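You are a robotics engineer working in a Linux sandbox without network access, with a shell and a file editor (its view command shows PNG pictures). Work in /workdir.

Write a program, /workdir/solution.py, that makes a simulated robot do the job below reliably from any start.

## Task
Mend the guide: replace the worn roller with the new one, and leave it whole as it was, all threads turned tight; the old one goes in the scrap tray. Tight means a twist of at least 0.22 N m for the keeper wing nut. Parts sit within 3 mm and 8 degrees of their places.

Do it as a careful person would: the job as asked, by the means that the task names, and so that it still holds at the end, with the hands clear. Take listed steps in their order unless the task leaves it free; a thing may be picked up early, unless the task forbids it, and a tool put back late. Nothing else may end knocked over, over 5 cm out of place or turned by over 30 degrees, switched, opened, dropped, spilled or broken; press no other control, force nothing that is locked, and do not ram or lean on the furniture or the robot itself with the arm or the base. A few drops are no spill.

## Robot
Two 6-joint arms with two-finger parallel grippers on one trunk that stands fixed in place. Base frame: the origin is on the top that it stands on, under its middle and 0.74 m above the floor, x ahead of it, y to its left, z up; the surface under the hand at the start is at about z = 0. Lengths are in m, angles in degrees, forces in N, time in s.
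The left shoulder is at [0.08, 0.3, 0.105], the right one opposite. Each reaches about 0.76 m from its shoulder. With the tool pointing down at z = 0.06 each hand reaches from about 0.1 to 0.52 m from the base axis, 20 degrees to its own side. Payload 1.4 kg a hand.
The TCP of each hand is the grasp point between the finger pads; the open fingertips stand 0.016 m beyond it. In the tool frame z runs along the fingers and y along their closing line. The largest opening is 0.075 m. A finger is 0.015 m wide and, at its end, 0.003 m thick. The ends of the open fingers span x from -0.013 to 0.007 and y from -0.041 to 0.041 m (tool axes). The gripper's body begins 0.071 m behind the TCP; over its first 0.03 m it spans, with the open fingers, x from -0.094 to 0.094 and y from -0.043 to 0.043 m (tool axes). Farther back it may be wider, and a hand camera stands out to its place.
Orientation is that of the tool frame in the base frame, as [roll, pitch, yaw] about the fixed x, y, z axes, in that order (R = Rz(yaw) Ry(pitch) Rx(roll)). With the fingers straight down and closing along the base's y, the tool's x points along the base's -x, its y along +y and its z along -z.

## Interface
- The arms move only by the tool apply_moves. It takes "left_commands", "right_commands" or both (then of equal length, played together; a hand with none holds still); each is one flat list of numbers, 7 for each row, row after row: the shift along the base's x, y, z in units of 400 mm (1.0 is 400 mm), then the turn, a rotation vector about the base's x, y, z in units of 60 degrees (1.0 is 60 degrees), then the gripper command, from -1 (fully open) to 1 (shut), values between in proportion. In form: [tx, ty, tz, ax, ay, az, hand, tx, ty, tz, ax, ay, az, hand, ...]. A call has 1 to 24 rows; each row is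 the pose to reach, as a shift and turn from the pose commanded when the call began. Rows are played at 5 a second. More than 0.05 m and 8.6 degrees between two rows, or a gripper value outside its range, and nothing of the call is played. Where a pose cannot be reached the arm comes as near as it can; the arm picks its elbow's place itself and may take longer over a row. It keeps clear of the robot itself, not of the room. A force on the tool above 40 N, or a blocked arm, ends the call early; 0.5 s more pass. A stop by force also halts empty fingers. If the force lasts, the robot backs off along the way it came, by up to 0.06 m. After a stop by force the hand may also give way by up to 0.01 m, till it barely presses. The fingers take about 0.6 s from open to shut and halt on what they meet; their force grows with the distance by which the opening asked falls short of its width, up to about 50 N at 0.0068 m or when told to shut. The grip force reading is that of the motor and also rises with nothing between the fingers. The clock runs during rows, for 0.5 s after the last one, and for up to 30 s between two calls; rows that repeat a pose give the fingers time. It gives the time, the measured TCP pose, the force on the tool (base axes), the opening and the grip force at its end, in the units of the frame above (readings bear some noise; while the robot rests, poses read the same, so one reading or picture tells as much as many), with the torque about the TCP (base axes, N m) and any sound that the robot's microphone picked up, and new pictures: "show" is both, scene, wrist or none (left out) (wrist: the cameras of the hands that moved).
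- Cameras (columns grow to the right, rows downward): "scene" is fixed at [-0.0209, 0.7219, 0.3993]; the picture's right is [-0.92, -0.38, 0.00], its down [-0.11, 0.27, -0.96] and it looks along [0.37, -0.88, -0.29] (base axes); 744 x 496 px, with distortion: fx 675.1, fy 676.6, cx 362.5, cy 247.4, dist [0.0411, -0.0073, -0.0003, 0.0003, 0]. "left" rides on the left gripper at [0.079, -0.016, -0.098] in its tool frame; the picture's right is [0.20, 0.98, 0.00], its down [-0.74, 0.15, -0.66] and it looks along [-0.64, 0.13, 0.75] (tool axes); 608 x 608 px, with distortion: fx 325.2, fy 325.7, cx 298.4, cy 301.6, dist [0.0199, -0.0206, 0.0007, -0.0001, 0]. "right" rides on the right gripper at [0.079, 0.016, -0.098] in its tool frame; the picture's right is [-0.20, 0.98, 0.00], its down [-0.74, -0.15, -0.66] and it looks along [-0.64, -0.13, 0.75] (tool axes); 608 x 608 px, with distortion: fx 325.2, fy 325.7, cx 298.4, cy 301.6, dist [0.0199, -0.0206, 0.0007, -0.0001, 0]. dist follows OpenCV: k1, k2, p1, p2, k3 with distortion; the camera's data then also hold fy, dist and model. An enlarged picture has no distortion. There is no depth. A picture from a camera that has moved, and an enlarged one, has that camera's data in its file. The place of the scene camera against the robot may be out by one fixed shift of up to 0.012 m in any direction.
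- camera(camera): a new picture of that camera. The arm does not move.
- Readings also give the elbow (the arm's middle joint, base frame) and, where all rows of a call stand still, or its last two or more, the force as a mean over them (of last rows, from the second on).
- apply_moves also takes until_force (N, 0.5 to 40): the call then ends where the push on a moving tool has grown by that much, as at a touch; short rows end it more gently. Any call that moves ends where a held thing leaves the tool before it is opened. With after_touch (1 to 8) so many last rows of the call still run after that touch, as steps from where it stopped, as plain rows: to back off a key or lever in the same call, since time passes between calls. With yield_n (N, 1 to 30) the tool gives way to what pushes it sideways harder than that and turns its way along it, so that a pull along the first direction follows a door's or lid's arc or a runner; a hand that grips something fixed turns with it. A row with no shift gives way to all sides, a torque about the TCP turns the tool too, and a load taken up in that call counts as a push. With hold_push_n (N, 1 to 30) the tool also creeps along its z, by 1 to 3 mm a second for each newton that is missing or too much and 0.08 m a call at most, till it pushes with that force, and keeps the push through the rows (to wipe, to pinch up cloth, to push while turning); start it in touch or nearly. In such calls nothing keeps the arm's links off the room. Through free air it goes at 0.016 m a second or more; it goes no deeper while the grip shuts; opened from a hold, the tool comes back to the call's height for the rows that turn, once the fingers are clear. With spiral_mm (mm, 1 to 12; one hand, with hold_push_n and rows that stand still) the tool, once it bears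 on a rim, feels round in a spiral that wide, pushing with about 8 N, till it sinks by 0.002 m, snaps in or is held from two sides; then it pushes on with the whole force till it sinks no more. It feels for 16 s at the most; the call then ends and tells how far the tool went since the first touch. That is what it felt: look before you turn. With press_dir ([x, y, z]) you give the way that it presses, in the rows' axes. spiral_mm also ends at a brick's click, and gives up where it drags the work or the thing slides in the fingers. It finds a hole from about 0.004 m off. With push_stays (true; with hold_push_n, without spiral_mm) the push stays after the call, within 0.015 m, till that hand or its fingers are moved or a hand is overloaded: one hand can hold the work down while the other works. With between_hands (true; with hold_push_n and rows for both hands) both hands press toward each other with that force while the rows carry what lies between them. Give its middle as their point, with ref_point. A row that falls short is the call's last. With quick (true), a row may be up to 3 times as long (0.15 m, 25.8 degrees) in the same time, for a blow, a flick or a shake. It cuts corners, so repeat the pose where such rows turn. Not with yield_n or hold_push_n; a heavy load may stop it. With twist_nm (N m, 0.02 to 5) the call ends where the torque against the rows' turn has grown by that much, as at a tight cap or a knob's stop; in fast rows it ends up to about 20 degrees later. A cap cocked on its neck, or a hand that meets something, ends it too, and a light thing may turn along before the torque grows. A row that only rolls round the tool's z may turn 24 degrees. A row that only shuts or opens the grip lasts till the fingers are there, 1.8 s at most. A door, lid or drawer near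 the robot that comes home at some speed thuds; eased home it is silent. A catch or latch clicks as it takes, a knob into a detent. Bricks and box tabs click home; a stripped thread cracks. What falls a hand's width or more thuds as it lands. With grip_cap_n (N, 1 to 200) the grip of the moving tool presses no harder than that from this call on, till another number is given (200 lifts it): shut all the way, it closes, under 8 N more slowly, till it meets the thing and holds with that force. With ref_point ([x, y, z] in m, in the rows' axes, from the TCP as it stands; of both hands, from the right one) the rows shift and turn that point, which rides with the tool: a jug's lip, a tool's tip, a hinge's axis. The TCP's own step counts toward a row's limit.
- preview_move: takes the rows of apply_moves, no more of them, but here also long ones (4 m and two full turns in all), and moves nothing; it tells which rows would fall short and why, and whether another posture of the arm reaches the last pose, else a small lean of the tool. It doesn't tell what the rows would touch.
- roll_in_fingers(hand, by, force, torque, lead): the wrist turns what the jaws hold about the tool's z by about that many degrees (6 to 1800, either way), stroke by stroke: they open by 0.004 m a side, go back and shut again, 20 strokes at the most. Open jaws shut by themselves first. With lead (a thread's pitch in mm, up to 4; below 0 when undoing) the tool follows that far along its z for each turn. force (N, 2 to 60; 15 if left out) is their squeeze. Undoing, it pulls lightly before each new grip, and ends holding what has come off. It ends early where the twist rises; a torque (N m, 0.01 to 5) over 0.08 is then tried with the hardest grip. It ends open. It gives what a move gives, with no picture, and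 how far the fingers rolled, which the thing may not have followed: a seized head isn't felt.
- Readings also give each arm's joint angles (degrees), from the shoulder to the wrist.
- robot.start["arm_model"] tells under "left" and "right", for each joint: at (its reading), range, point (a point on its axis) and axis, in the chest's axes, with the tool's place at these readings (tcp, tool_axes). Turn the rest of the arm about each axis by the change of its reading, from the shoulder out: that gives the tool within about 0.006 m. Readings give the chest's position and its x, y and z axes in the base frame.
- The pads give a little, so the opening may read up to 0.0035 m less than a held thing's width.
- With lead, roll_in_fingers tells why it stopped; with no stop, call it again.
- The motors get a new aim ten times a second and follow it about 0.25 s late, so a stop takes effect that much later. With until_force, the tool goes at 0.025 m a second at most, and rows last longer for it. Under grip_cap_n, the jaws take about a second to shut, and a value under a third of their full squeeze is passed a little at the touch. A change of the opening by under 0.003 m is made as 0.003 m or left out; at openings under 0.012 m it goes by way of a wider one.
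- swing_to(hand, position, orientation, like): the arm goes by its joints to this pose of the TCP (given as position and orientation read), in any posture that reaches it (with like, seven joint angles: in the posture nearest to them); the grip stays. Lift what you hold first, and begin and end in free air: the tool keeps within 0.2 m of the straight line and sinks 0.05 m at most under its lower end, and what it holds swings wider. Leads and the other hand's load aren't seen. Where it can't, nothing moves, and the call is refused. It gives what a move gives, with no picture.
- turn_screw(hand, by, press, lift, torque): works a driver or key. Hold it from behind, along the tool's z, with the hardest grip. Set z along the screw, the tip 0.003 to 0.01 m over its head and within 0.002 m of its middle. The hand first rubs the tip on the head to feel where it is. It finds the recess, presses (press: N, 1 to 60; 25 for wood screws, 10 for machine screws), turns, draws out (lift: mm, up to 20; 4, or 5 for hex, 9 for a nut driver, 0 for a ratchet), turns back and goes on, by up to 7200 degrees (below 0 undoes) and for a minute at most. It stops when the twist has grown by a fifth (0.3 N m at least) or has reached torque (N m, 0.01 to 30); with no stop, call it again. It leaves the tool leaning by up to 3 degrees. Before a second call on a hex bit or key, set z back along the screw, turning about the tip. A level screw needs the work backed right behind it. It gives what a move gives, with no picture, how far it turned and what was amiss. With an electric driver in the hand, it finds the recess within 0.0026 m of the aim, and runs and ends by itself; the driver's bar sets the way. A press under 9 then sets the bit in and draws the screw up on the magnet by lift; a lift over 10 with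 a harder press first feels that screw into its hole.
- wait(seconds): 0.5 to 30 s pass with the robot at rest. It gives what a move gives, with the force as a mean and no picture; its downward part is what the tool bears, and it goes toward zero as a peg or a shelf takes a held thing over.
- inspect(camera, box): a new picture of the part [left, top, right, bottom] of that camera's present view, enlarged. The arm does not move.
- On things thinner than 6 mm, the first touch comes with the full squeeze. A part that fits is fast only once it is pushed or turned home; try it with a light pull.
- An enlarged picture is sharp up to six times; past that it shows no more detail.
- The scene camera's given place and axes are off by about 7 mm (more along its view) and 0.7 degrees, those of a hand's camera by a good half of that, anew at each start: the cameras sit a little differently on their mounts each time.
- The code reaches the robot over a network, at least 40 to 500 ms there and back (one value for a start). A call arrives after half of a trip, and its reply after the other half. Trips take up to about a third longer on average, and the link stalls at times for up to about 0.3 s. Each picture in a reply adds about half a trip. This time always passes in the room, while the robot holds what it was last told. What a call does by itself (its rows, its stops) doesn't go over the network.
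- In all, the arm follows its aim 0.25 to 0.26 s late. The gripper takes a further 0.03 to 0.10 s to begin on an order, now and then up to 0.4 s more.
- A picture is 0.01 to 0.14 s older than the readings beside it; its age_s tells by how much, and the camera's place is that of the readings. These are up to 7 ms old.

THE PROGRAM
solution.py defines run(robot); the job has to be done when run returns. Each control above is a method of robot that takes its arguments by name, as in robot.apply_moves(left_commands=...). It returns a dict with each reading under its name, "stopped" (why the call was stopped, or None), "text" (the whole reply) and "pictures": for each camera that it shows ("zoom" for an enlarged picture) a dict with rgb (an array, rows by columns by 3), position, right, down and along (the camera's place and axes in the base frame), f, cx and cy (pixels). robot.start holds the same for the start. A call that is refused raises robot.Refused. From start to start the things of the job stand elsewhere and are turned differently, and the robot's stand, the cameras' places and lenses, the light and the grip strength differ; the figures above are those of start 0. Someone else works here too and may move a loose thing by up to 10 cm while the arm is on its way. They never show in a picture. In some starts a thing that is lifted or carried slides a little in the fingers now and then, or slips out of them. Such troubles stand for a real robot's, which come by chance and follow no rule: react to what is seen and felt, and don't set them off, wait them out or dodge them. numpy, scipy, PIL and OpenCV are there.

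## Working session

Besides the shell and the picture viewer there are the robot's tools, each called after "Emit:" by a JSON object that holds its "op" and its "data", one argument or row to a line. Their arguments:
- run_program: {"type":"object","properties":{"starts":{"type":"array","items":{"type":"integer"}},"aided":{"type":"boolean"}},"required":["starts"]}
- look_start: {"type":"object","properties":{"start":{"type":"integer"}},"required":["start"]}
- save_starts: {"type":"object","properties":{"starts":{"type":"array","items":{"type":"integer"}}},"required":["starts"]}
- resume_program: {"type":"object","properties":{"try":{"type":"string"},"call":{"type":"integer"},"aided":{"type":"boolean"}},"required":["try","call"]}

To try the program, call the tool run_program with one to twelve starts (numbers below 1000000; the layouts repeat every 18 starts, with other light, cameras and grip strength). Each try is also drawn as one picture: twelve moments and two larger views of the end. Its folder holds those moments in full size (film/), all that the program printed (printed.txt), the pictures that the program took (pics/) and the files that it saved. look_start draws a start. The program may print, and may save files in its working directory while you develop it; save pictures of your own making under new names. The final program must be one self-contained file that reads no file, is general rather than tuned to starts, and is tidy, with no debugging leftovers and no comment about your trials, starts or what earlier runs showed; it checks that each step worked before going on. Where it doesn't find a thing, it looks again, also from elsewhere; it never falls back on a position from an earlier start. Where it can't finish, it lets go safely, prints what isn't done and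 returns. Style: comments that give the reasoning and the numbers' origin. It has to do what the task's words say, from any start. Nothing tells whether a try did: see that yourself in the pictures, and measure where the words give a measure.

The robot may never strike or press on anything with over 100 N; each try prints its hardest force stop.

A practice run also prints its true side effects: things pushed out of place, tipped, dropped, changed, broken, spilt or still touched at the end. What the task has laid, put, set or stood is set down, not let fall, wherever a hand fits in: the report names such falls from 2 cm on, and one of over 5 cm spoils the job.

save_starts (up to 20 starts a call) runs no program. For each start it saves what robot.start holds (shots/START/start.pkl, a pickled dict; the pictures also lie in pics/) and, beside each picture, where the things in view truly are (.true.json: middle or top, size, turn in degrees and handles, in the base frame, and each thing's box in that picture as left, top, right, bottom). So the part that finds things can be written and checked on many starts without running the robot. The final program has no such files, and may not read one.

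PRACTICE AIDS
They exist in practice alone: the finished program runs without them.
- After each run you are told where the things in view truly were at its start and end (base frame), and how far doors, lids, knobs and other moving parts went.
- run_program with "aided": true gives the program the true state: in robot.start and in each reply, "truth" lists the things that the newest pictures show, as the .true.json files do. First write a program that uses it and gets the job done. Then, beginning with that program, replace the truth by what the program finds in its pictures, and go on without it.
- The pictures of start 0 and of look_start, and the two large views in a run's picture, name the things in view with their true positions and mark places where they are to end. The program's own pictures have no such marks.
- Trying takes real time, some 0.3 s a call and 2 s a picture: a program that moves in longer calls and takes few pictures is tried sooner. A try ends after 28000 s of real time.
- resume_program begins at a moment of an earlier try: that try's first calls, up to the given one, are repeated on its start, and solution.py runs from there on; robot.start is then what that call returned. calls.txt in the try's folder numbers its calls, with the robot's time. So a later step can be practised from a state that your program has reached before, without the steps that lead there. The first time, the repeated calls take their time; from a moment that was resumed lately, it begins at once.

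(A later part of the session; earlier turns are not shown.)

```bash
cd /workdir; ls; wc -l src/*.py dev/*.py
```

```text
__pycache__
dev
pics
runs
shots
solution.py
src
start0
   89 src/10_geometry.py
  163 src/20_shapes.py
  211 src/30_vision.py
  109 src/40_arm.py
  197 src/50_hand.py
  463 src/60_job.py
   49 dev/base.py
   17 dev/e1.py
   36 dev/e2.py
   17 dev/e3.py
   19 dev/e4.py
   41 dev/hooks.py
   38 dev/kin.py
    8 dev/mont.py
   13 dev/tools.py
  169 dev/vis.py
   26 dev/x1.py
   57 dev/x2.py
   30 dev/x3.py
   22 dev/x_common.py
 1774 total
```

```bash
cd /workdir; cat src/10_geometry.py src/20_shapes.py src/30_vision.py
```

```text
import itertools

import cv2
import numpy as np
from scipy.spatial import ConvexHull
from scipy.spatial.transform import Rotation

MM = 0.001
DEG = np.pi / 180
UP = np.array([0.0, 0.0, 1.0])


# ---------------------------------------------------------------- geometry
# Poses are 4 x 4 matrices. A twist is a shift followed by a rotation vector.

def pose(position=(0, 0, 0), rotation=None):
    T = np.eye(4)
    T[:3, 3] = position
    if rotation is not None:
        T[:3, :3] = rotation
    return T


def inverse(T):
    return pose(-T[:3, :3].T @ T[:3, 3], T[:3, :3].T)


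def carry(T, points):
    return np.asarray(points) @ T[:3, :3].T + T[:3, 3]


def rot(vector):
    return Rotation.from_rotvec(vector).as_matrix()


def rotvec(R):
    return Rotation.from_matrix(R).as_rotvec()


def yawed(angle):
    return rot(UP * angle)


def unit(v):
    return v / np.linalg.norm(v, axis=-1, keepdims=True)


def wrap(angle, period=2 * np.pi):
    return (angle + period / 2) % period - period / 2


def at(x=0, y=0, z=0, yaw=0):
    """A level pose, from millimetres."""
    return pose(np.array([x, y, z]) * MM, yawed(yaw))


def shifted(T, shift):
    return pose(T[:3, 3] + shift, T[:3, :3])


def raised(T, height):
    return shifted(T, UP * height)


def turned(T, vector, centre):
    R = rot(vector)
    return pose(centre - R @ centre, R) @ T


def twist(start, end):
    return np.r_[end[:3, 3] - start[:3, 3], rotvec(end[:3, :3] @ start[:3, :3].T)]


def twisted(T, step):
    return pose(T[:3, 3] + step[:3], rot(step[3:]) @ T[:3, :3])


def heading(T):
    return np.arctan2(T[1, 0], T[0, 0])


def tilt(T):
    return np.arccos(np.clip(T[2, 2], -1, 1))


def spread(a, b, step):
    count = max(1, round(abs(b - a) / step))
    return a + (b - a) * (np.arange(count) + 0.5) / count


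# ------------------------------------------------------------------ shapes

class Solid:
    """A convex piece of a part, which shows edges and hides what lies behind it.

    edges holds samples of [point, tangent, normal of one face, normal of the other];
    side is the (radius, bottom, top, step) of a round wall about the z axis.
    """

    def __init__(self, corners, edges=(), side=None):
        self.corners = np.asarray(corners)
        self.planes = np.unique(ConvexHull(corners).equations.round(7), axis=0)
        self.edges = np.concatenate([np.zeros((0, 4, 3)), *edges])
        self.side = side

    def outline(self, eye):
        """Points and tangents of the edges that face the eye."""
        sight = unit(eye - self.edges[:, 0])
        facing = np.einsum("ij,ikj->ik", sight, self.edges[:, 2:]).max(1) > 0.03
        points, tangents = [self.edges[facing, 0]], [self.edges[facing, 1]]
        distance = np.hypot(eye[0], eye[1])
        if self.side and distance > 1.05 * self.side[0]:
            radius, *span = self.side
            heights = spread(*span)[:, None] * UP
            for sign in (-1, 1):
                angle = np.arctan2(eye[1], eye[0]) + sign * np.arccos(radius / distance)
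                points.append(heights + [radius * np.cos(angle), radius * np.sin(angle), 0])
                tangents.append(np.tile(UP, (len(heights), 1)))
        return np.concatenate(points), np.concatenate(tangents)

    def clearance(self, points):
        """A lower bound of the points' distance from the solid."""
        return (points @ self.planes[:, :3].T + self.planes[:, 3]).max(-1)

    def hides(self, points, eye, margin):
        """Whether the line of sight to each point cuts the solid, grown by margin."""
        a = points @ self.planes[:, :3].T + self.planes[:, 3] - margin
        b = eye @ self.planes[:, :3].T + self.planes[:, 3] - margin
        cut = a / np.where(a == b, 1, a - b)
        enter = np.where(a > 0, np.where(b < 0, cut, 2), 0).max(1)
        leave = np.where(b > 0, np.where(a < 0, cut, -1), 1).min(1)
        return enter < leave


def circle(radius, z, faces, step, centre=(0, 0)):
    """Edge samples round the z axis; faces are two normals as (outward, upward)."""
    angle = spread(0, 2 * np.pi, step / radius)
    out = np.c_[np.cos(angle), np.sin(angle), 0 * angle]
    return np.stack([out * radius + [*centre, z], np.cross(UP, out),
                     *[out * r + UP * u for r, u in faces]], 1)


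def mouths(radius, height, step, centre=(0, 0)):
    """The two rims of a through hole."""
    return [circle(radius, z, [(0, way)] * 2, step, centre) for z, way in ((0, -1), (height, 1))]


def cylinder(radius, height, chamfer, bore=0, step=1.5):
    """From millimetres; bore is the radius of the hole's mouth."""
    r, h, c, bore, step = np.array([radius, height, chamfer, bore, step]) * MM
    profile = [(r - c, 0), (r, c), (r, h - c), (r - c, h)]
    faces = [(0, -1), (0.707, -0.707), (1, 0), (0.707, 0.707), (0, 1)]
    edges = [circle(*profile[i], faces[i:i + 2], step) for i in range(4)]
    if bore:
        edges += mouths(bore, h, step)
    corners = [(r * np.cos(a), r * np.sin(a), z) for a in spread(0, 2 * np.pi, 0.4) for z in (0, h)]
    return Solid(corners, edges, (r, c, h - c, step))


def prism(outline, bottom, top, step=3, rounded=False, more_edges=()):
    """From millimetres; the outline runs anticlockwise. Rounded corners show no edge."""
    outline, bottom, top, step = np.array(outline) * MM, bottom * MM, top * MM, step * MM
    outline = np.c_[outline, np.zeros(len(outline))]
    sides = np.roll(outline, -1, 0) - outline
    along = unit(sides)
    out = np.cross(along, UP)
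    edges = []
    for i, corner in enumerate(outline):
        for z, face in ((bottom, -UP), (top, UP)):
            edges += [[corner + along[i] * s + UP * z, along[i], out[i], face]
                      for s in spread(0, np.linalg.norm(sides[i]), step)]
        if not rounded:
            edges += [[corner + UP * z, UP, out[i - 1], out[i]] for z in spread(bottom, top, step)]
    return Solid(np.r_[outline + UP * bottom, outline + UP * top], [np.array(edges), *more_edges])


def block(x0, x1, y0, y1, bottom, top, step=4):
    return prism([(x0, y0), (x1, y0), (x1, y1), (x0, y1)], bottom, top, step)


def rounded_outline(half_x, half_y, radius):
    return [(sx * (half_x - radius) + radius * np.cos(a), sy * (half_y - radius) + radius * np.sin(a))
            for k, (sx, sy) in enumerate([(1, 1), (-1, 1), (-1, -1), (1, -1)])
            for a in np.linspace(k, k + 1, 5) * np.pi / 2]


def placed(T, body):
    """A body is a list of (solid, pose)."""
    return [(solid, T @ place) for solid, place in body]


# The world frame is the guide's own: its origin lies on the bench midway between the two
# posts, x points to the bracket's upright wall, y along the posts. All sizes are those of
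# the guide's parts; a part's origin is the middle of its underside.
BOARD = 10 * MM
POST_Y = 44 * MM
STUD_TOP = 113 * MM
WING = [(7.5, 2), (15, 5), (20, 13), (20, 19), (17, 22), (13, 21), (7.5, 12)]

BRACKET = [(block(-42, 52, -90, 90, 10, 22), at()), (block(44, 52, -90, 90, 22, 50), at())]
for _y in (-44, 44):
    BRACKET += [(cylinder(6, 62, 0.3, step=2), at(0, _y, 22)),
                (cylinder(4, 30, 1.2, step=1), at(0, _y, 83))]

WASHER = [(cylinder(13.9, 8, 0.65, 7), at())]
ROLLER = [(cylinder(23.1, 44, 0.65, 7, step=2.5), at())]
COLLAR = [(cylinder(11, 8, 0.65, 5), at())]
PLATE = [(prism(rounded_outline(62, 14, 8), 0, 8, 2.5, True,
                mouths(5 * MM, 8 * MM, 1.5 * MM, (POST_Y, 0))
                + mouths(5 * MM, 8 * MM, 1.5 * MM, (-POST_Y, 0))), at())]
NUT = [(cylinder(9, 12, 0.65, 4.95), at())] + [
    (prism(WING, -2.25, 2.25, 1.5), pose(rotation=yawed(a) @ rot([np.pi / 2, 0, 0]))) for a in (0, np.pi)]

# One finger in the tool's axes, in millimetres, with y counted outward from its pad.
FINGER_TIP = [(-3.6, 0, 16), (7, 0, 15.5), (7.3, 2.9, 15), (-3.6, 2.9, 16)]
FINGER_KNEE = [(-30, 0, -11.5), (8, 0, -11.5), (6.8, 7.7, -11.5), (-30, 7.7, -11.5)]
FINGER_ROOT = [(-70, 1, -58), (10, 1, -58), (8, 25, -58), (-70, 25, -58)]
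PAD_EDGES = [((7, 0, 15.5), (-3.6, 0, 16)), ((-3.6, 0, 16), (-17, 0, 2.4)),
             ((-17, 0, 2.4), (-47, 2.2, -29.5))]
BACK_EDGES = [((7.3, 2.9, 15), (6.8, 7.7, -11.5)), ((6.8, 7.7, -11.5), (7.5, 20, -43))]


def finger(side):
    """The finger on the tool's +y or -y side, as two convex pieces."""
    scale = np.array([1, side, 1]) * MM
    edges = []
    for lines, face in ((PAD_EDGES, [0, -side, 0]), (BACK_EDGES, [1, 0, 0])):
        for a, b in np.array(lines) * scale:
            edges += [[a + (b - a) * s, unit(b - a), face, face] for s in np.linspace(0.1, 0.9, 14)]
    return [Solid(np.array(FINGER_TIP + FINGER_KNEE) * scale, [np.array(edges)]),
            Solid(np.array(FINGER_KNEE + FINGER_ROOT) * scale)]


FINGERS = {side: finger(side) for side in (-1, 1)}
PALM = Solid(np.array(list(itertools.product((-94, 14), (-60, 60), (-110, -58)))) * MM)


def fingers(gap):
    return [(solid, pose((0, side * gap / 2, 0))) for side in FINGERS for solid in FINGERS[side]]



def hull(gap):
    """Points all over the fingers, the gripper's body and the camera, in the tool's axes."""
    rings = np.array([FINGER_TIP, FINGER_KNEE, FINGER_ROOT])
    rings = np.concatenate([np.linspace(a, b, 6) for a, b in zip(rings, rings[1:])])
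    one = np.linspace(rings, np.roll(rings, 1, 1), 4, endpoint=False).reshape(-1, 3) * MM + [0, gap / 2, 0]
    body = itertools.product(np.linspace(-94, 94, 11), np.linspace(-43, 43, 6), (-71, -101))
    return np.r_[one, one * [1, -1, 1], np.array(list(body)) * MM]


TRAY = [(block(-85, 85, -55, 55, 10, 38), at())]

# ------------------------------------------------------------------ vision
# Things are found by laying the edges of their known shapes on the edges of a picture.

BINS = 12
RANDOM = np.random.default_rng(0)


class View:
    """A picture without distortion. Points are in the camera's frame."""

    def __init__(self, picture):
        self.rgb = picture["rgb"]
        self.size = np.array(self.rgb.shape[1::-1])
        self.focal = np.array([picture["f"], picture.get("fy", picture["f"])])
        self.centre = np.array([picture["cx"], picture["cy"]])
        if "dist" in picture:
            K = np.r_[np.c_[np.diag(self.focal), self.centre], [UP]]
            maps = cv2.initUndistortRectifyMap(K, np.array(picture["dist"], float), None, K,
                                               self.rgb.shape[1::-1], cv2.CV_32FC1)
            self.rgb = cv2.remap(self.rgb, *maps, cv2.INTER_CUBIC, borderMode=cv2.BORDER_REPLICATE)
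        # On a log scale an edge is as strong in the shade as in the light.
        self.log = np.log(cv2.GaussianBlur(self.rgb.astype(np.float32), (0, 0), 0.7) + 20)
        self.distances = None

    def pixels(self, points):
        return points[..., :2] / np.maximum(points[..., 2:], 0.005) * self.focal + self.centre

    def rays(self, pixels):
        flat = (np.atleast_2d(pixels) - self.centre) / self.focal
        return np.c_[flat, np.ones(len(flat))]

    def inside(self, points):
        pixels = self.pixels(points)
        return (points[..., 2] > 0.02) & ((pixels > 4) & (pixels < self.size - 5)).all(-1)

    def sample(self, image, pixels):
        x, y = np.moveaxis(pixels.astype(np.float32), -1, 0)
        return cv2.remap(image, x, y, cv2.INTER_LINEAR, borderMode=cv2.BORDER_REPLICATE)

    def edge_distances(self):
        """For each of BINS directions, every pixel's distance from an edge that runs that way."""
        if self.distances is None:
            image = cv2.GaussianBlur(self.log, (0, 0), 0.8)
            gx, gy = (cv2.Sobel(image, cv2.CV_32F, *order) / 8 for order in ((1, 0), (0, 1)))
            xx, yy, xy = (gx * gx).sum(2), (gy * gy).sum(2), (gx * gy).sum(2)
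            angle = np.arctan2(2 * xy, xx - yy) / 2
            strength = 4000 * np.sqrt((xx + yy) / 2 + np.hypot((xx - yy) / 2, xy))
            edges = cv2.Canny((strength * np.cos(angle)).astype(np.int16),
                              (strength * np.sin(angle)).astype(np.int16), 80, 160, L2gradient=True)
            self.distances = np.stack([
                cv2.distanceTransform(
                    ((edges == 0) | (abs(wrap(angle - k * np.pi / BINS, np.pi)) > 17 * DEG))
                    .astype(np.uint8), cv2.DIST_L2, 3) for k in range(BINS)])
        return self.distances

    def agreement(self, points, tangents, motions, blur):
        """How well the edge samples lie on like edges after each of many motions, 0 to 1."""
        turns = motions[:, :3, :3].transpose(0, 2, 1).astype(np.float32)
        points = points.astype(np.float32) @ turns + motions[:, None, :3, 3].astype(np.float32)
        tangents = tangents.astype(np.float32) @ turns
        run = tangents[..., :2] * points[..., 2:] - points[..., :2] * tangents[..., 2:]
        way = np.rint(np.arctan2(run[..., 0], -run[..., 1]) * BINS / np.pi).astype(int) % BINS
        pixels = np.rint(self.pixels(points)).astype(int)
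        inside = ((pixels >= 0) & (pixels < self.size)).all(-1)
        distance = self.edge_distances()[way, pixels[..., 1] * inside, pixels[..., 0] * inside]
        return np.where(inside, 1 / (1 + (distance / blur) ** 2), 0.25).mean(1)

    def match(self, points, tangents, blur):
        """For each edge sample its normal, the way along it to the nearest edge, and a weight."""
        pixels = self.pixels(points)
        along = unit(self.pixels(points + 1e-4 * tangents) - pixels)
        normal = np.c_[along[:, 1], -along[:, 0]]
        reach = np.ceil(2.5 * blur) + 1
        steps = np.arange(-reach, reach + 0.1, 0.5)
        lines = pixels[:, None] + steps[:, None] * normal[:, None]
        profile = sum(self.sample(self.log, lines + s * along[:, None]) for s in (-1.5, 0, 1.5)) / 3
        slope = np.linalg.norm(profile[:, 2:] - profile[:, :-2], axis=2)
        before, here, after, steps = slope[:, :-2], slope[:, 1:-1], slope[:, 2:], steps[2:-2]
        weight = ((here >= before) & (here > after)) * here ** 2 / (here ** 2 + 0.04 ** 2) \
            * np.exp(-0.5 * (steps / blur) ** 2)
        best = np.arange(len(points)), weight.argmax(1)
        bend = np.minimum(before[best] - 2 * here[best] + after[best], -1e-9)
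        offset = steps[best[1]] + np.clip(0.25 * (before[best] - after[best]) / bend, -0.5, 0.5)
        return normal, offset, weight[best]


def unhidden(points, others, margin):
    seen = np.ones(len(points), bool)
    for solid, place in others:
        back = inverse(place)
        seen &= ~solid.hides(carry(back, points), back[:3, 3], margin)
    return seen


def visible_edges(body, others):
    """Edge samples of a body that the camera sees past its own pieces and the others."""
    points, tangents, owner = [], [], []
    for i, (solid, place) in enumerate(body):
        p, t = solid.outline(inverse(place)[:3, 3])
        points.append(carry(place, p))
        tangents.append(t @ place[:3, :3].T)
        owner.append(np.full(len(p), i))
    points, tangents, owner = map(np.concatenate, (points, tangents, owner))
    seen = unhidden(points, others, -0.2 * MM)
    for i, piece in enumerate(body):
        seen &= unhidden(points, [piece], -0.2 * MM) | (owner == i)
    return points[seen], tangents[seen]


class Fit:
    """The pose of a body in the camera's frame, from one or more views taken at one place.

    guess is what is believed beforehand, and doubt its standard deviation as a twist along
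    and about the axes of the pose pivot. score is the share of the body's edges that the
    last view confirms, and count is how many samples of them it could see.
    """

    def __init__(self, views, body, guess, pivot, doubt, others=(), seek=1000):
        self.body, self.guess, self.pivot, self.others = body, guess, pivot, others
        self.doubt = np.asarray(doubt, float)
        self.state = np.zeros(6)
        self.score, self.count, self.information = 0.0, 0, np.zeros((6, 6))
        if seek:
            self.seek(views[0], seek)
        for used in range(1, len(views) + 1):
            for blur in (3, 2, 1.4, 1):
                self.refine(views[:used], blur)
        self.pose = self.motions(self.state[None])[0] @ guess

    def motions(self, states):
        steps = states * self.doubt
        local = np.tile(np.eye(4), (len(steps), 1, 1))
        local[:, :3, :3], local[:, :3, 3] = rot(steps[:, 3:]), steps[:, :3]
        return self.pivot @ local @ inverse(self.pivot)

    def edges(self):
        """The motion from the guess so far, and the edge samples that are visible after it."""
        motion = self.motions(self.state[None])[0]
        return motion, *visible_edges(placed(motion @ self.guess, self.body), self.others)

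    def seek(self, view, count):
        """Narrow a cloud of random poses down to the best few, as the edges get sharper."""
        states = RANDOM.normal(size=(3 * count, 6))
        for turn in range(9):
            if turn % 3 == 0:
                motion, points, tangents = self.edges()
                some = RANDOM.permutation(np.flatnonzero(view.inside(points)))[:200]
                if len(some) < 10:
                    return
                back = inverse(motion)
                points, tangents = carry(back, points[some]), tangents[some] @ back[:3, :3].T
            scale = 0.72 ** turn
            merit = view.agreement(points, tangents, self.motions(states), max(1.5, 7 * scale))
            best = states[np.argsort(0.002 * (states ** 2).sum(1) - merit)[:40]]
            states = np.r_[best, RANDOM.choice(best, count) + RANDOM.normal(size=(count, 6)) * 0.45 * scale]
            self.state = best[0]

    def refine(self, views, blur):
        """Gauss-Newton steps on the distances to the nearest edges."""
        first, all_points, all_tangents = self.edges()
        axes = self.pivot[:3, :3]
        for _ in range(3):
            motion = self.motions(self.state[None])[0]
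            since = motion @ inverse(first)
            centre = carry(motion, self.pivot[:3, 3])
            information, pull = np.zeros((6, 6)), np.zeros(6)
            for view in views:
                inside = view.inside(carry(since, all_points))
                self.score, self.count = 0.0, inside.sum()
                if self.count < 10:
                    continue
                points = carry(since, all_points[inside])
                normal, offset, weight = view.match(points, all_tangents[inside] @ since[:3, :3].T, blur)
                across = normal * view.focal
                rate = np.c_[across, -(across * points[:, :2]).sum(1) / points[:, 2]] / points[:, 2:]
                J = np.c_[rate @ axes, np.cross(points - centre, rate) @ axes]
                # Neighbouring samples err alike, so each counts as uncertain by twice the blur.
                information += J.T @ (J * weight[:, None]) / (2 * blur) ** 2
                pull += J.T @ (weight * offset) / (2 * blur) ** 2
                self.score = weight.mean()
            self.information = information
            self.state = self.state + np.linalg.solve(
                information * np.outer(self.doubt, self.doubt) + np.eye(6), pull * self.doubt - self.state)



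def scan(view, camera, body, others, places, count):
    """Of many places in the world, the count best for a body that lie apart from each other.

    Places that stand alike and near each other show the same edges, so these are worked
    out once for each group.
    """
    places = inverse(camera) @ np.array(places)
    places = places[view.inside(places[:, :3, 3])]
    eyes = unit(np.einsum("nji,nj->ni", places[:, :3, :3], -places[:, :3, 3]))
    groups = np.unique(np.rint(eyes * 4), axis=0, return_inverse=True)[1].ravel()
    merit = np.zeros(len(places))
    for group in set(groups):
        members = np.flatnonzero(groups == group)
        middle = places[members[len(members) // 2]]
        points, tangents = visible_edges(placed(middle, body), ())
        some = RANDOM.permutation(len(points))[:120]
        points, tangents = carry(inverse(middle), points[some]), tangents[some] @ middle[:3, :3]
        merit[members] = view.agreement(points, tangents, places[members], 3)
    merit[~unhidden(places[:, :3, 3], others, 0)] = 0
    best = []
    while len(best) < count and merit.any():
        best.append(camera @ places[merit.argmax()])
        merit[np.linalg.norm(places[:, :3, 3] - places[merit.argmax(), :3, 3], axis=1) < 15 * MM] = 0
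    return best
```

```bash
cd /workdir; cat src/40_arm.py src/50_hand.py
```

```text
# -------------------------------------------------------------------- arms

class Arm:
    """The arm's kinematics in the base frame, as its motors read them; angles in radians."""

    JOINTS = [0, 1, 3, 4, 5, 6]  # The readings list seven joints, of which the third is fixed.

    def __init__(self, start, name):
        model = {key: np.array(value) for key, value in start["arm_model"][name].items()}
        chest = pose(start["chest position"], np.array(start["chest axes"]).T)
        self.zero = model["at"][self.JOINTS] * DEG
        self.low, self.high = model["range"][self.JOINTS].T * DEG
        self.points = carry(chest, model["point"][self.JOINTS])
        self.axes = unit(model["axis"][self.JOINTS]) @ chest[:3, :3].T
        self.home = chest @ pose(model["tcp"], rot(rotvec(model["tool_axes"].T)))

    def forward(self, q):
        """The tool's pose, and its twist for a turn of each joint."""
        T, axes, points = np.eye(4), [], []
        for R, axis, point in zip(rot(self.axes * (q - self.zero)[:, None]), self.axes, self.points):
            axes.append(T[:3, :3] @ axis)
            points.append(carry(T, point))
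            T = T @ pose(point - R @ point, R)
        T = T @ self.home
        return T, np.c_[np.cross(axes, T[:3, 3] - points), axes].T

    def solve(self, T, q, low=-np.inf, high=np.inf):
        """Joint angles near q for a pose. At a joint's limit the position comes first."""
        weight = np.array([1, 1, 1, 0.02, 0.02, 0.02])
        q = np.clip(q, low, high)
        for _ in range(40):
            here, J = self.forward(q)
            miss, J = weight * twist(here, T), weight[:, None] * J
            step = np.linalg.solve(J.T @ J + 1e-6 * np.eye(6), J.T @ miss)
            J = J * ~(((q <= low) & (step < 0)) | ((q >= high) & (step > 0)))
            step = np.linalg.solve(J.T @ J + 1e-6 * np.eye(6), J.T @ miss)
            q = np.clip(q + step / max(1, abs(step).max() / 0.25), low, high)
            if abs(step).max() < 2e-4:
                break
        return q


def lever(arm):
    """Maps a body's twist about one point to its twist about a point that lies arm farther on."""
    M = np.eye(6)
    M[:3, 3:] = np.cross(np.eye(3), arm).T
    return M


def spin(T):
    """Maps a twist in the axes of a pose to one in the world's axes."""
    return np.kron(np.eye(2), T[:3, :3])


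class Calibration:
    """Where the hand camera truly is in the world, for given readings of the joints.

    A Kalman filter learns, from each sight of a known thing, the place of the robot's base,
    the camera's mount, a fixed offset for each joint, and the joints' play, which is
    forgotten as the arm moves on.
    """

    PLAY = 0.15 * DEG

    def __init__(self, arm, mount):
        self.arm, self.base, self.mount = arm, np.eye(4), mount
        self.offsets, self.play, self.seen_at = np.zeros(6), np.zeros(6), arm.zero
        self.covariance = np.diag(np.r_[12 * MM, 12 * MM, 2 * MM, 0.25 * DEG, 0.25 * DEG, 2 * DEG,
                                        [1.5 * MM] * 3, [0.6 * DEG] * 3, [1.5 * DEG] * 6, [self.PLAY] * 6] ** 2)

    def camera(self, q):
        return self.base @ self.arm.forward(q + self.offsets + self.play)[0] @ self.mount

    def joints(self, camera, q, margin):
        """The readings at which the camera has this pose, or comes nearest to it."""
        shift = self.offsets + self.play
        return self.arm.solve(inverse(self.base) @ camera @ inverse(self.mount), q + shift,
                              self.arm.low + shift + margin, self.arm.high + shift - margin) - shift

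    def move_to(self, q):
        """Forget the play of each joint as far as it has turned since the last sight."""
        kept = np.exp(-abs(q - self.seen_at).max() / (6 * DEG))
        fade = np.r_[np.ones(18), np.full(6, kept)]
        self.covariance = self.covariance * np.outer(fade, fade) + np.diag((1 - fade ** 2) * self.PLAY ** 2)
        self.play, self.seen_at = self.play * kept, q
        # The guide, which carries the world frame, can shift a little in its corner blocks.
        self.covariance[[0, 1], [0, 1]] += (0.15 * MM) ** 2

    def rates(self, q, point):
        """The camera's twist about a point of the world, for each of the unknowns."""
        tool, J = self.arm.forward(q + self.offsets + self.play)
        tool = self.base @ tool
        about_tool = lever(point - tool[:3, 3])
        joints = about_tool @ spin(self.base) @ J
        return np.c_[lever(point - self.base[:3, 3]), about_tool @ spin(tool), joints, joints]

    def learn(self, q, point, correction, information):
        """Take in that the camera lies off its believed pose by a twist about a point."""
        H = self.rates(q, point)
        floor = np.diag(np.r_[[0.15 * MM] * 3, [0.1 * DEG] * 3] ** 2)
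        gain = self.covariance @ H.T @ np.linalg.solve(
            np.eye(6) + information @ (H @ self.covariance @ H.T + floor), information)
        step = gain @ correction
        self.covariance = self.covariance - gain @ H @ self.covariance
        self.base = twisted(self.base, step[:6])
        self.mount = twisted(np.eye(4), step[6:12]) @ self.mount
        self.offsets, self.play = self.offsets + step[12:18], self.play + step[18:]


# ------------------------------------------------------------------- hands

OPEN = 75 * MM
TIP = np.array([1.7, 0, 15.75]) * MM  # The middle between the fingers' ends, in the tool's axes.
STIFFNESS = np.array([80, 80, 80, 10, 10, 10])  # N m a radian, as usual for motors of this size.
ROOM = 4.5 * DEG  # Kept free at the joints' limits, for shaking.


class Trouble(Exception):
    """Something that keeps a step from being done."""


def camera_pose(picture):
    axes = np.c_[picture["right"], picture["down"], picture["along"]]
    return pose(picture["position"], rot(rotvec(axes)))


def pointing(tip, yaw, lean):
    """The tool with its fingers' ends at tip, leaning toward yaw, and its pads upright."""
    return pose(tip, yawed(yaw) @ rot([0, np.pi - lean, 0])) @ pose(-TIP)


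def line(start, end, step=25 * MM, turn=7 * DEG):
    way = twist(start, end)
    count = 1 + int(max(np.linalg.norm(way[:3]) / step, np.linalg.norm(way[3:]) / turn))
    return [twisted(start, way * (k + 1) / count) for k in range(count)]


def friction(q):
    """How far each joint trails its aim; the shoulder's grows with the load as the arm stretches.

    The signs are such that the joints' swings nearly cancel at the tool.
    """
    return np.array([0.38, 0.9 + 1.1 * q[1], -1.0, 0.95, 0.72, 0.68]) * DEG


class Hand:
    """One arm with its gripper and camera. Poses are true ones, in the world frame."""

    def __init__(self, robot, name):
        self.robot, self.name = robot, name
        self.arm = Arm(robot.start, name)
        self.q, self.grip, self.sag = self.arm.zero, -1.0, np.zeros(6)
        self.load = None
        self.read(robot.start)
        self.resume()
        self.mount = inverse(self.aim) @ camera_pose(robot.start["pictures"][name])
        self.lens = View(robot.start["pictures"][name])
        self.in_camera = inverse(self.mount)
        self.calibration = Calibration(self.arm, self.mount)

    def read(self, reply):
        position, angles, self.gap, moment = (reply[f"{self.name}_{key}"] for key in (
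            "position", "orientation", "finger_gap", "moment"))
        reading = pose(position, Rotation.from_euler("xyz", angles, degrees=True).as_matrix())
        self.q, self.torque = self.arm.solve(reading, self.q), moment[2]

    def resume(self):
        """Count further rows from where the arm stands, as the robot does after a stop."""
        self.goal, self.aim = self.q, self.arm.forward(self.q)[0]

    def camera(self):
        return self.calibration.camera(self.q)

    def tool(self, q=None):
        return self.calibration.camera(self.q if q is None else q) @ self.in_camera

    def miss(self, T):
        """How far the fingers' ends are from where they would be at this pose of the tool."""
        return carry(self.tool(), TIP) - carry(T, TIP)

    def foot(self):
        """The arm's own base, about which it swivels."""
        return carry(self.calibration.base, self.arm.points[0])[:2]

    def bearing(self, point):
        way = point[:2] - self.foot()
        return np.arctan2(way[1], way[0])

    def distance(self, point):
        return np.linalg.norm(point[:2] - self.foot())

    def joints(self, poses, start=None):
        """Joint angles along a path."""
        path = [self.goal if start is None else start]
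        for T in poses:
            path.append(self.calibration.joints(T @ inverse(self.in_camera), path[-1], ROOM))
        return path[1:]

    def reaches(self, T):
        """Whether the arm gets to a pose with its elbow still well bent."""
        q = self.joints([T], self.arm.zero)[0]
        return abs(twist(self.tool(q), T)).max() < 0.002 and q[2] > 40 * DEG

    def pushing(self, q, force):
        """How far beyond q the soft joints have to aim to push upward with this force."""
        return self.arm.forward(q)[1][2] * force / STIFFNESS

    def play(self, path, **options):
        """Send joint angles as rows; tells whether they were all played."""
        rows = [self.aim]
        for q in path:
            weight = self.load.weight if self.load else 0
            rows += line(rows[-1], self.arm.forward(q + self.sag + self.pushing(q, weight))[0], 0.14, 25 * DEG)
        for first in range(0, len(rows) - 1, 24):
            part = rows[first:first + 25]
            if any(len(line(a, b, 49 * MM, 8.5 * DEG)) > 1 for a, b in zip(part, part[1:])):
                options["quick"] = True
            numbers = [[*twist(self.aim, T) / np.repeat([0.4, 60 * DEG], 3), self.grip] for T in part[1:]]
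            reply = self.robot.apply_moves(**{f"{self.name}_commands": np.ravel(numbers).tolist()}, **options)
            self.read(reply)
            self.goal, self.aim = path[-1], part[-1]
            if reply["stopped"]:
                self.resume()
            if self.load and (self.gap < self.load.width - 4 * MM or "left the tool" in str(reply["stopped"])):
                raise Trouble(f"the {self.load.name} slipped out of the fingers")
            if reply["stopped"]:
                return False
        return True

    def move(self, *poses):
        """Along straight lines; the joints' friction leaves the tool some millimetres off."""
        starts = [self.tool(self.goal), *poses]
        return self.play(self.joints([T for a, b in zip(starts, poses) for T in line(a, b)]))

    def shake(self, poses, first=2.0, last=2.0, force=0.0, before=()):
        """Follow poses while each joint swings about its aim, so that friction cannot hold it off.

        The swing goes from first to last times the friction; force is a push upward.
        """
        path = self.joints([*before, *poses])
        sizes = np.linspace(first, last, len(poses)) * (-1) ** np.arange(len(poses), 0, -1)
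        sizes = np.r_[np.zeros(len(before)), sizes, 0]
        return self.play([q + self.pushing(q, force) + size * friction(q) for q, size in zip(path + path[-1:], sizes)])

    def settle(self, T, within=2.5 * MM, size=4.3, before=()):
        """Come to a pose in free air, by a swing that dies away. What remains is partly chance
        and partly sag, so the more of it is made up for, the larger it is."""
        for _ in range(4):
            self.shake([T] * 12, size, 1, before=before)
            before = ()
            miss = np.linalg.norm(self.miss(self.tool(self.goal)))
            self.sag += (self.goal - self.q) * np.clip(miss / (4 * MM), 0.25, 0.8)
            if miss < within:
                return True
        return False

    def open(self, gap):
        self.grip, self.load = 1 - 2 * min(gap / OPEN, 1), None
        self.play([self.goal])

    def shape(self):
        """The gripper and what it holds, as a body in the camera's frame."""
        return placed(self.in_camera, fingers(self.gap) + [(PALM, np.eye(4))])

    def view(self, points=None):
        """A new picture, enlarged to a square round these points of the world if given."""
        if points is None:
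            picture = self.robot.camera(camera=self.name)["pictures"][self.name]
        else:
            pixels = self.lens.pixels(carry(inverse(self.camera()), points))
            size = np.clip(np.ptp(pixels, axis=0).max(), 100, self.lens.size.min())
            corner = np.clip((pixels.min(0) + pixels.max(0) - size) / 2, 0, self.lens.size - size)
            box = np.r_[corner, corner + size].astype(int).tolist()
            picture = self.robot.inspect(camera=self.name, box=box)["pictures"]["zoom"]
        self.q = self.arm.solve(camera_pose(picture) @ inverse(self.mount), self.q)
        self.calibration.move_to(self.q)
        return View(picture)

    def fit(self, views, body, place, doubt, others=(), pivot=None):
        """Fit a body near a place in the world; doubt is a twist in the world's axes."""
        back = inverse(self.camera())
        pivot = carry(place, np.mean([carry(T, solid.corners.mean(0)) for solid, T in body], 0)) \
            if pivot is None else pivot
        fit = Fit(views, body, back @ place, back @ pose(pivot), doubt, self.shape() + placed(back, others))
        fit.place = self.camera() @ fit.pose
        return fit

    def find_fingers(self, view):
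        """The camera sits up to a centimetre off its given place; the open fingers show by how much."""
        guess = inverse(self.mount)
        fit = Fit([view], fingers(self.gap), guess, guess, [4 * MM] * 3 + [0.5 * DEG] * 3)
        if fit.score > 0.7:
            self.in_camera, self.calibration.mount = fit.pose, inverse(fit.pose)
        return fit.score > 0.7

    def locate(self, views, guide, others=()):
        """Correct the camera's pose by the sight of the guide."""
        pivot = at(z=90)
        H = self.calibration.rates(self.q, pivot[:3, 3])
        doubt = np.sqrt(np.diag(H @ self.calibration.covariance @ H.T)) + np.repeat([1.2 * MM, 0.4 * DEG], 3)
        fit = self.fit(views, guide, np.eye(4), doubt, others, pivot[:3, 3])
        if fit.score > 0.5:
            self.calibration.learn(self.q, pivot[:3, 3], twist(pivot, inverse(fit.place) @ pivot), fit.information)
        return fit.score > 0.5
```

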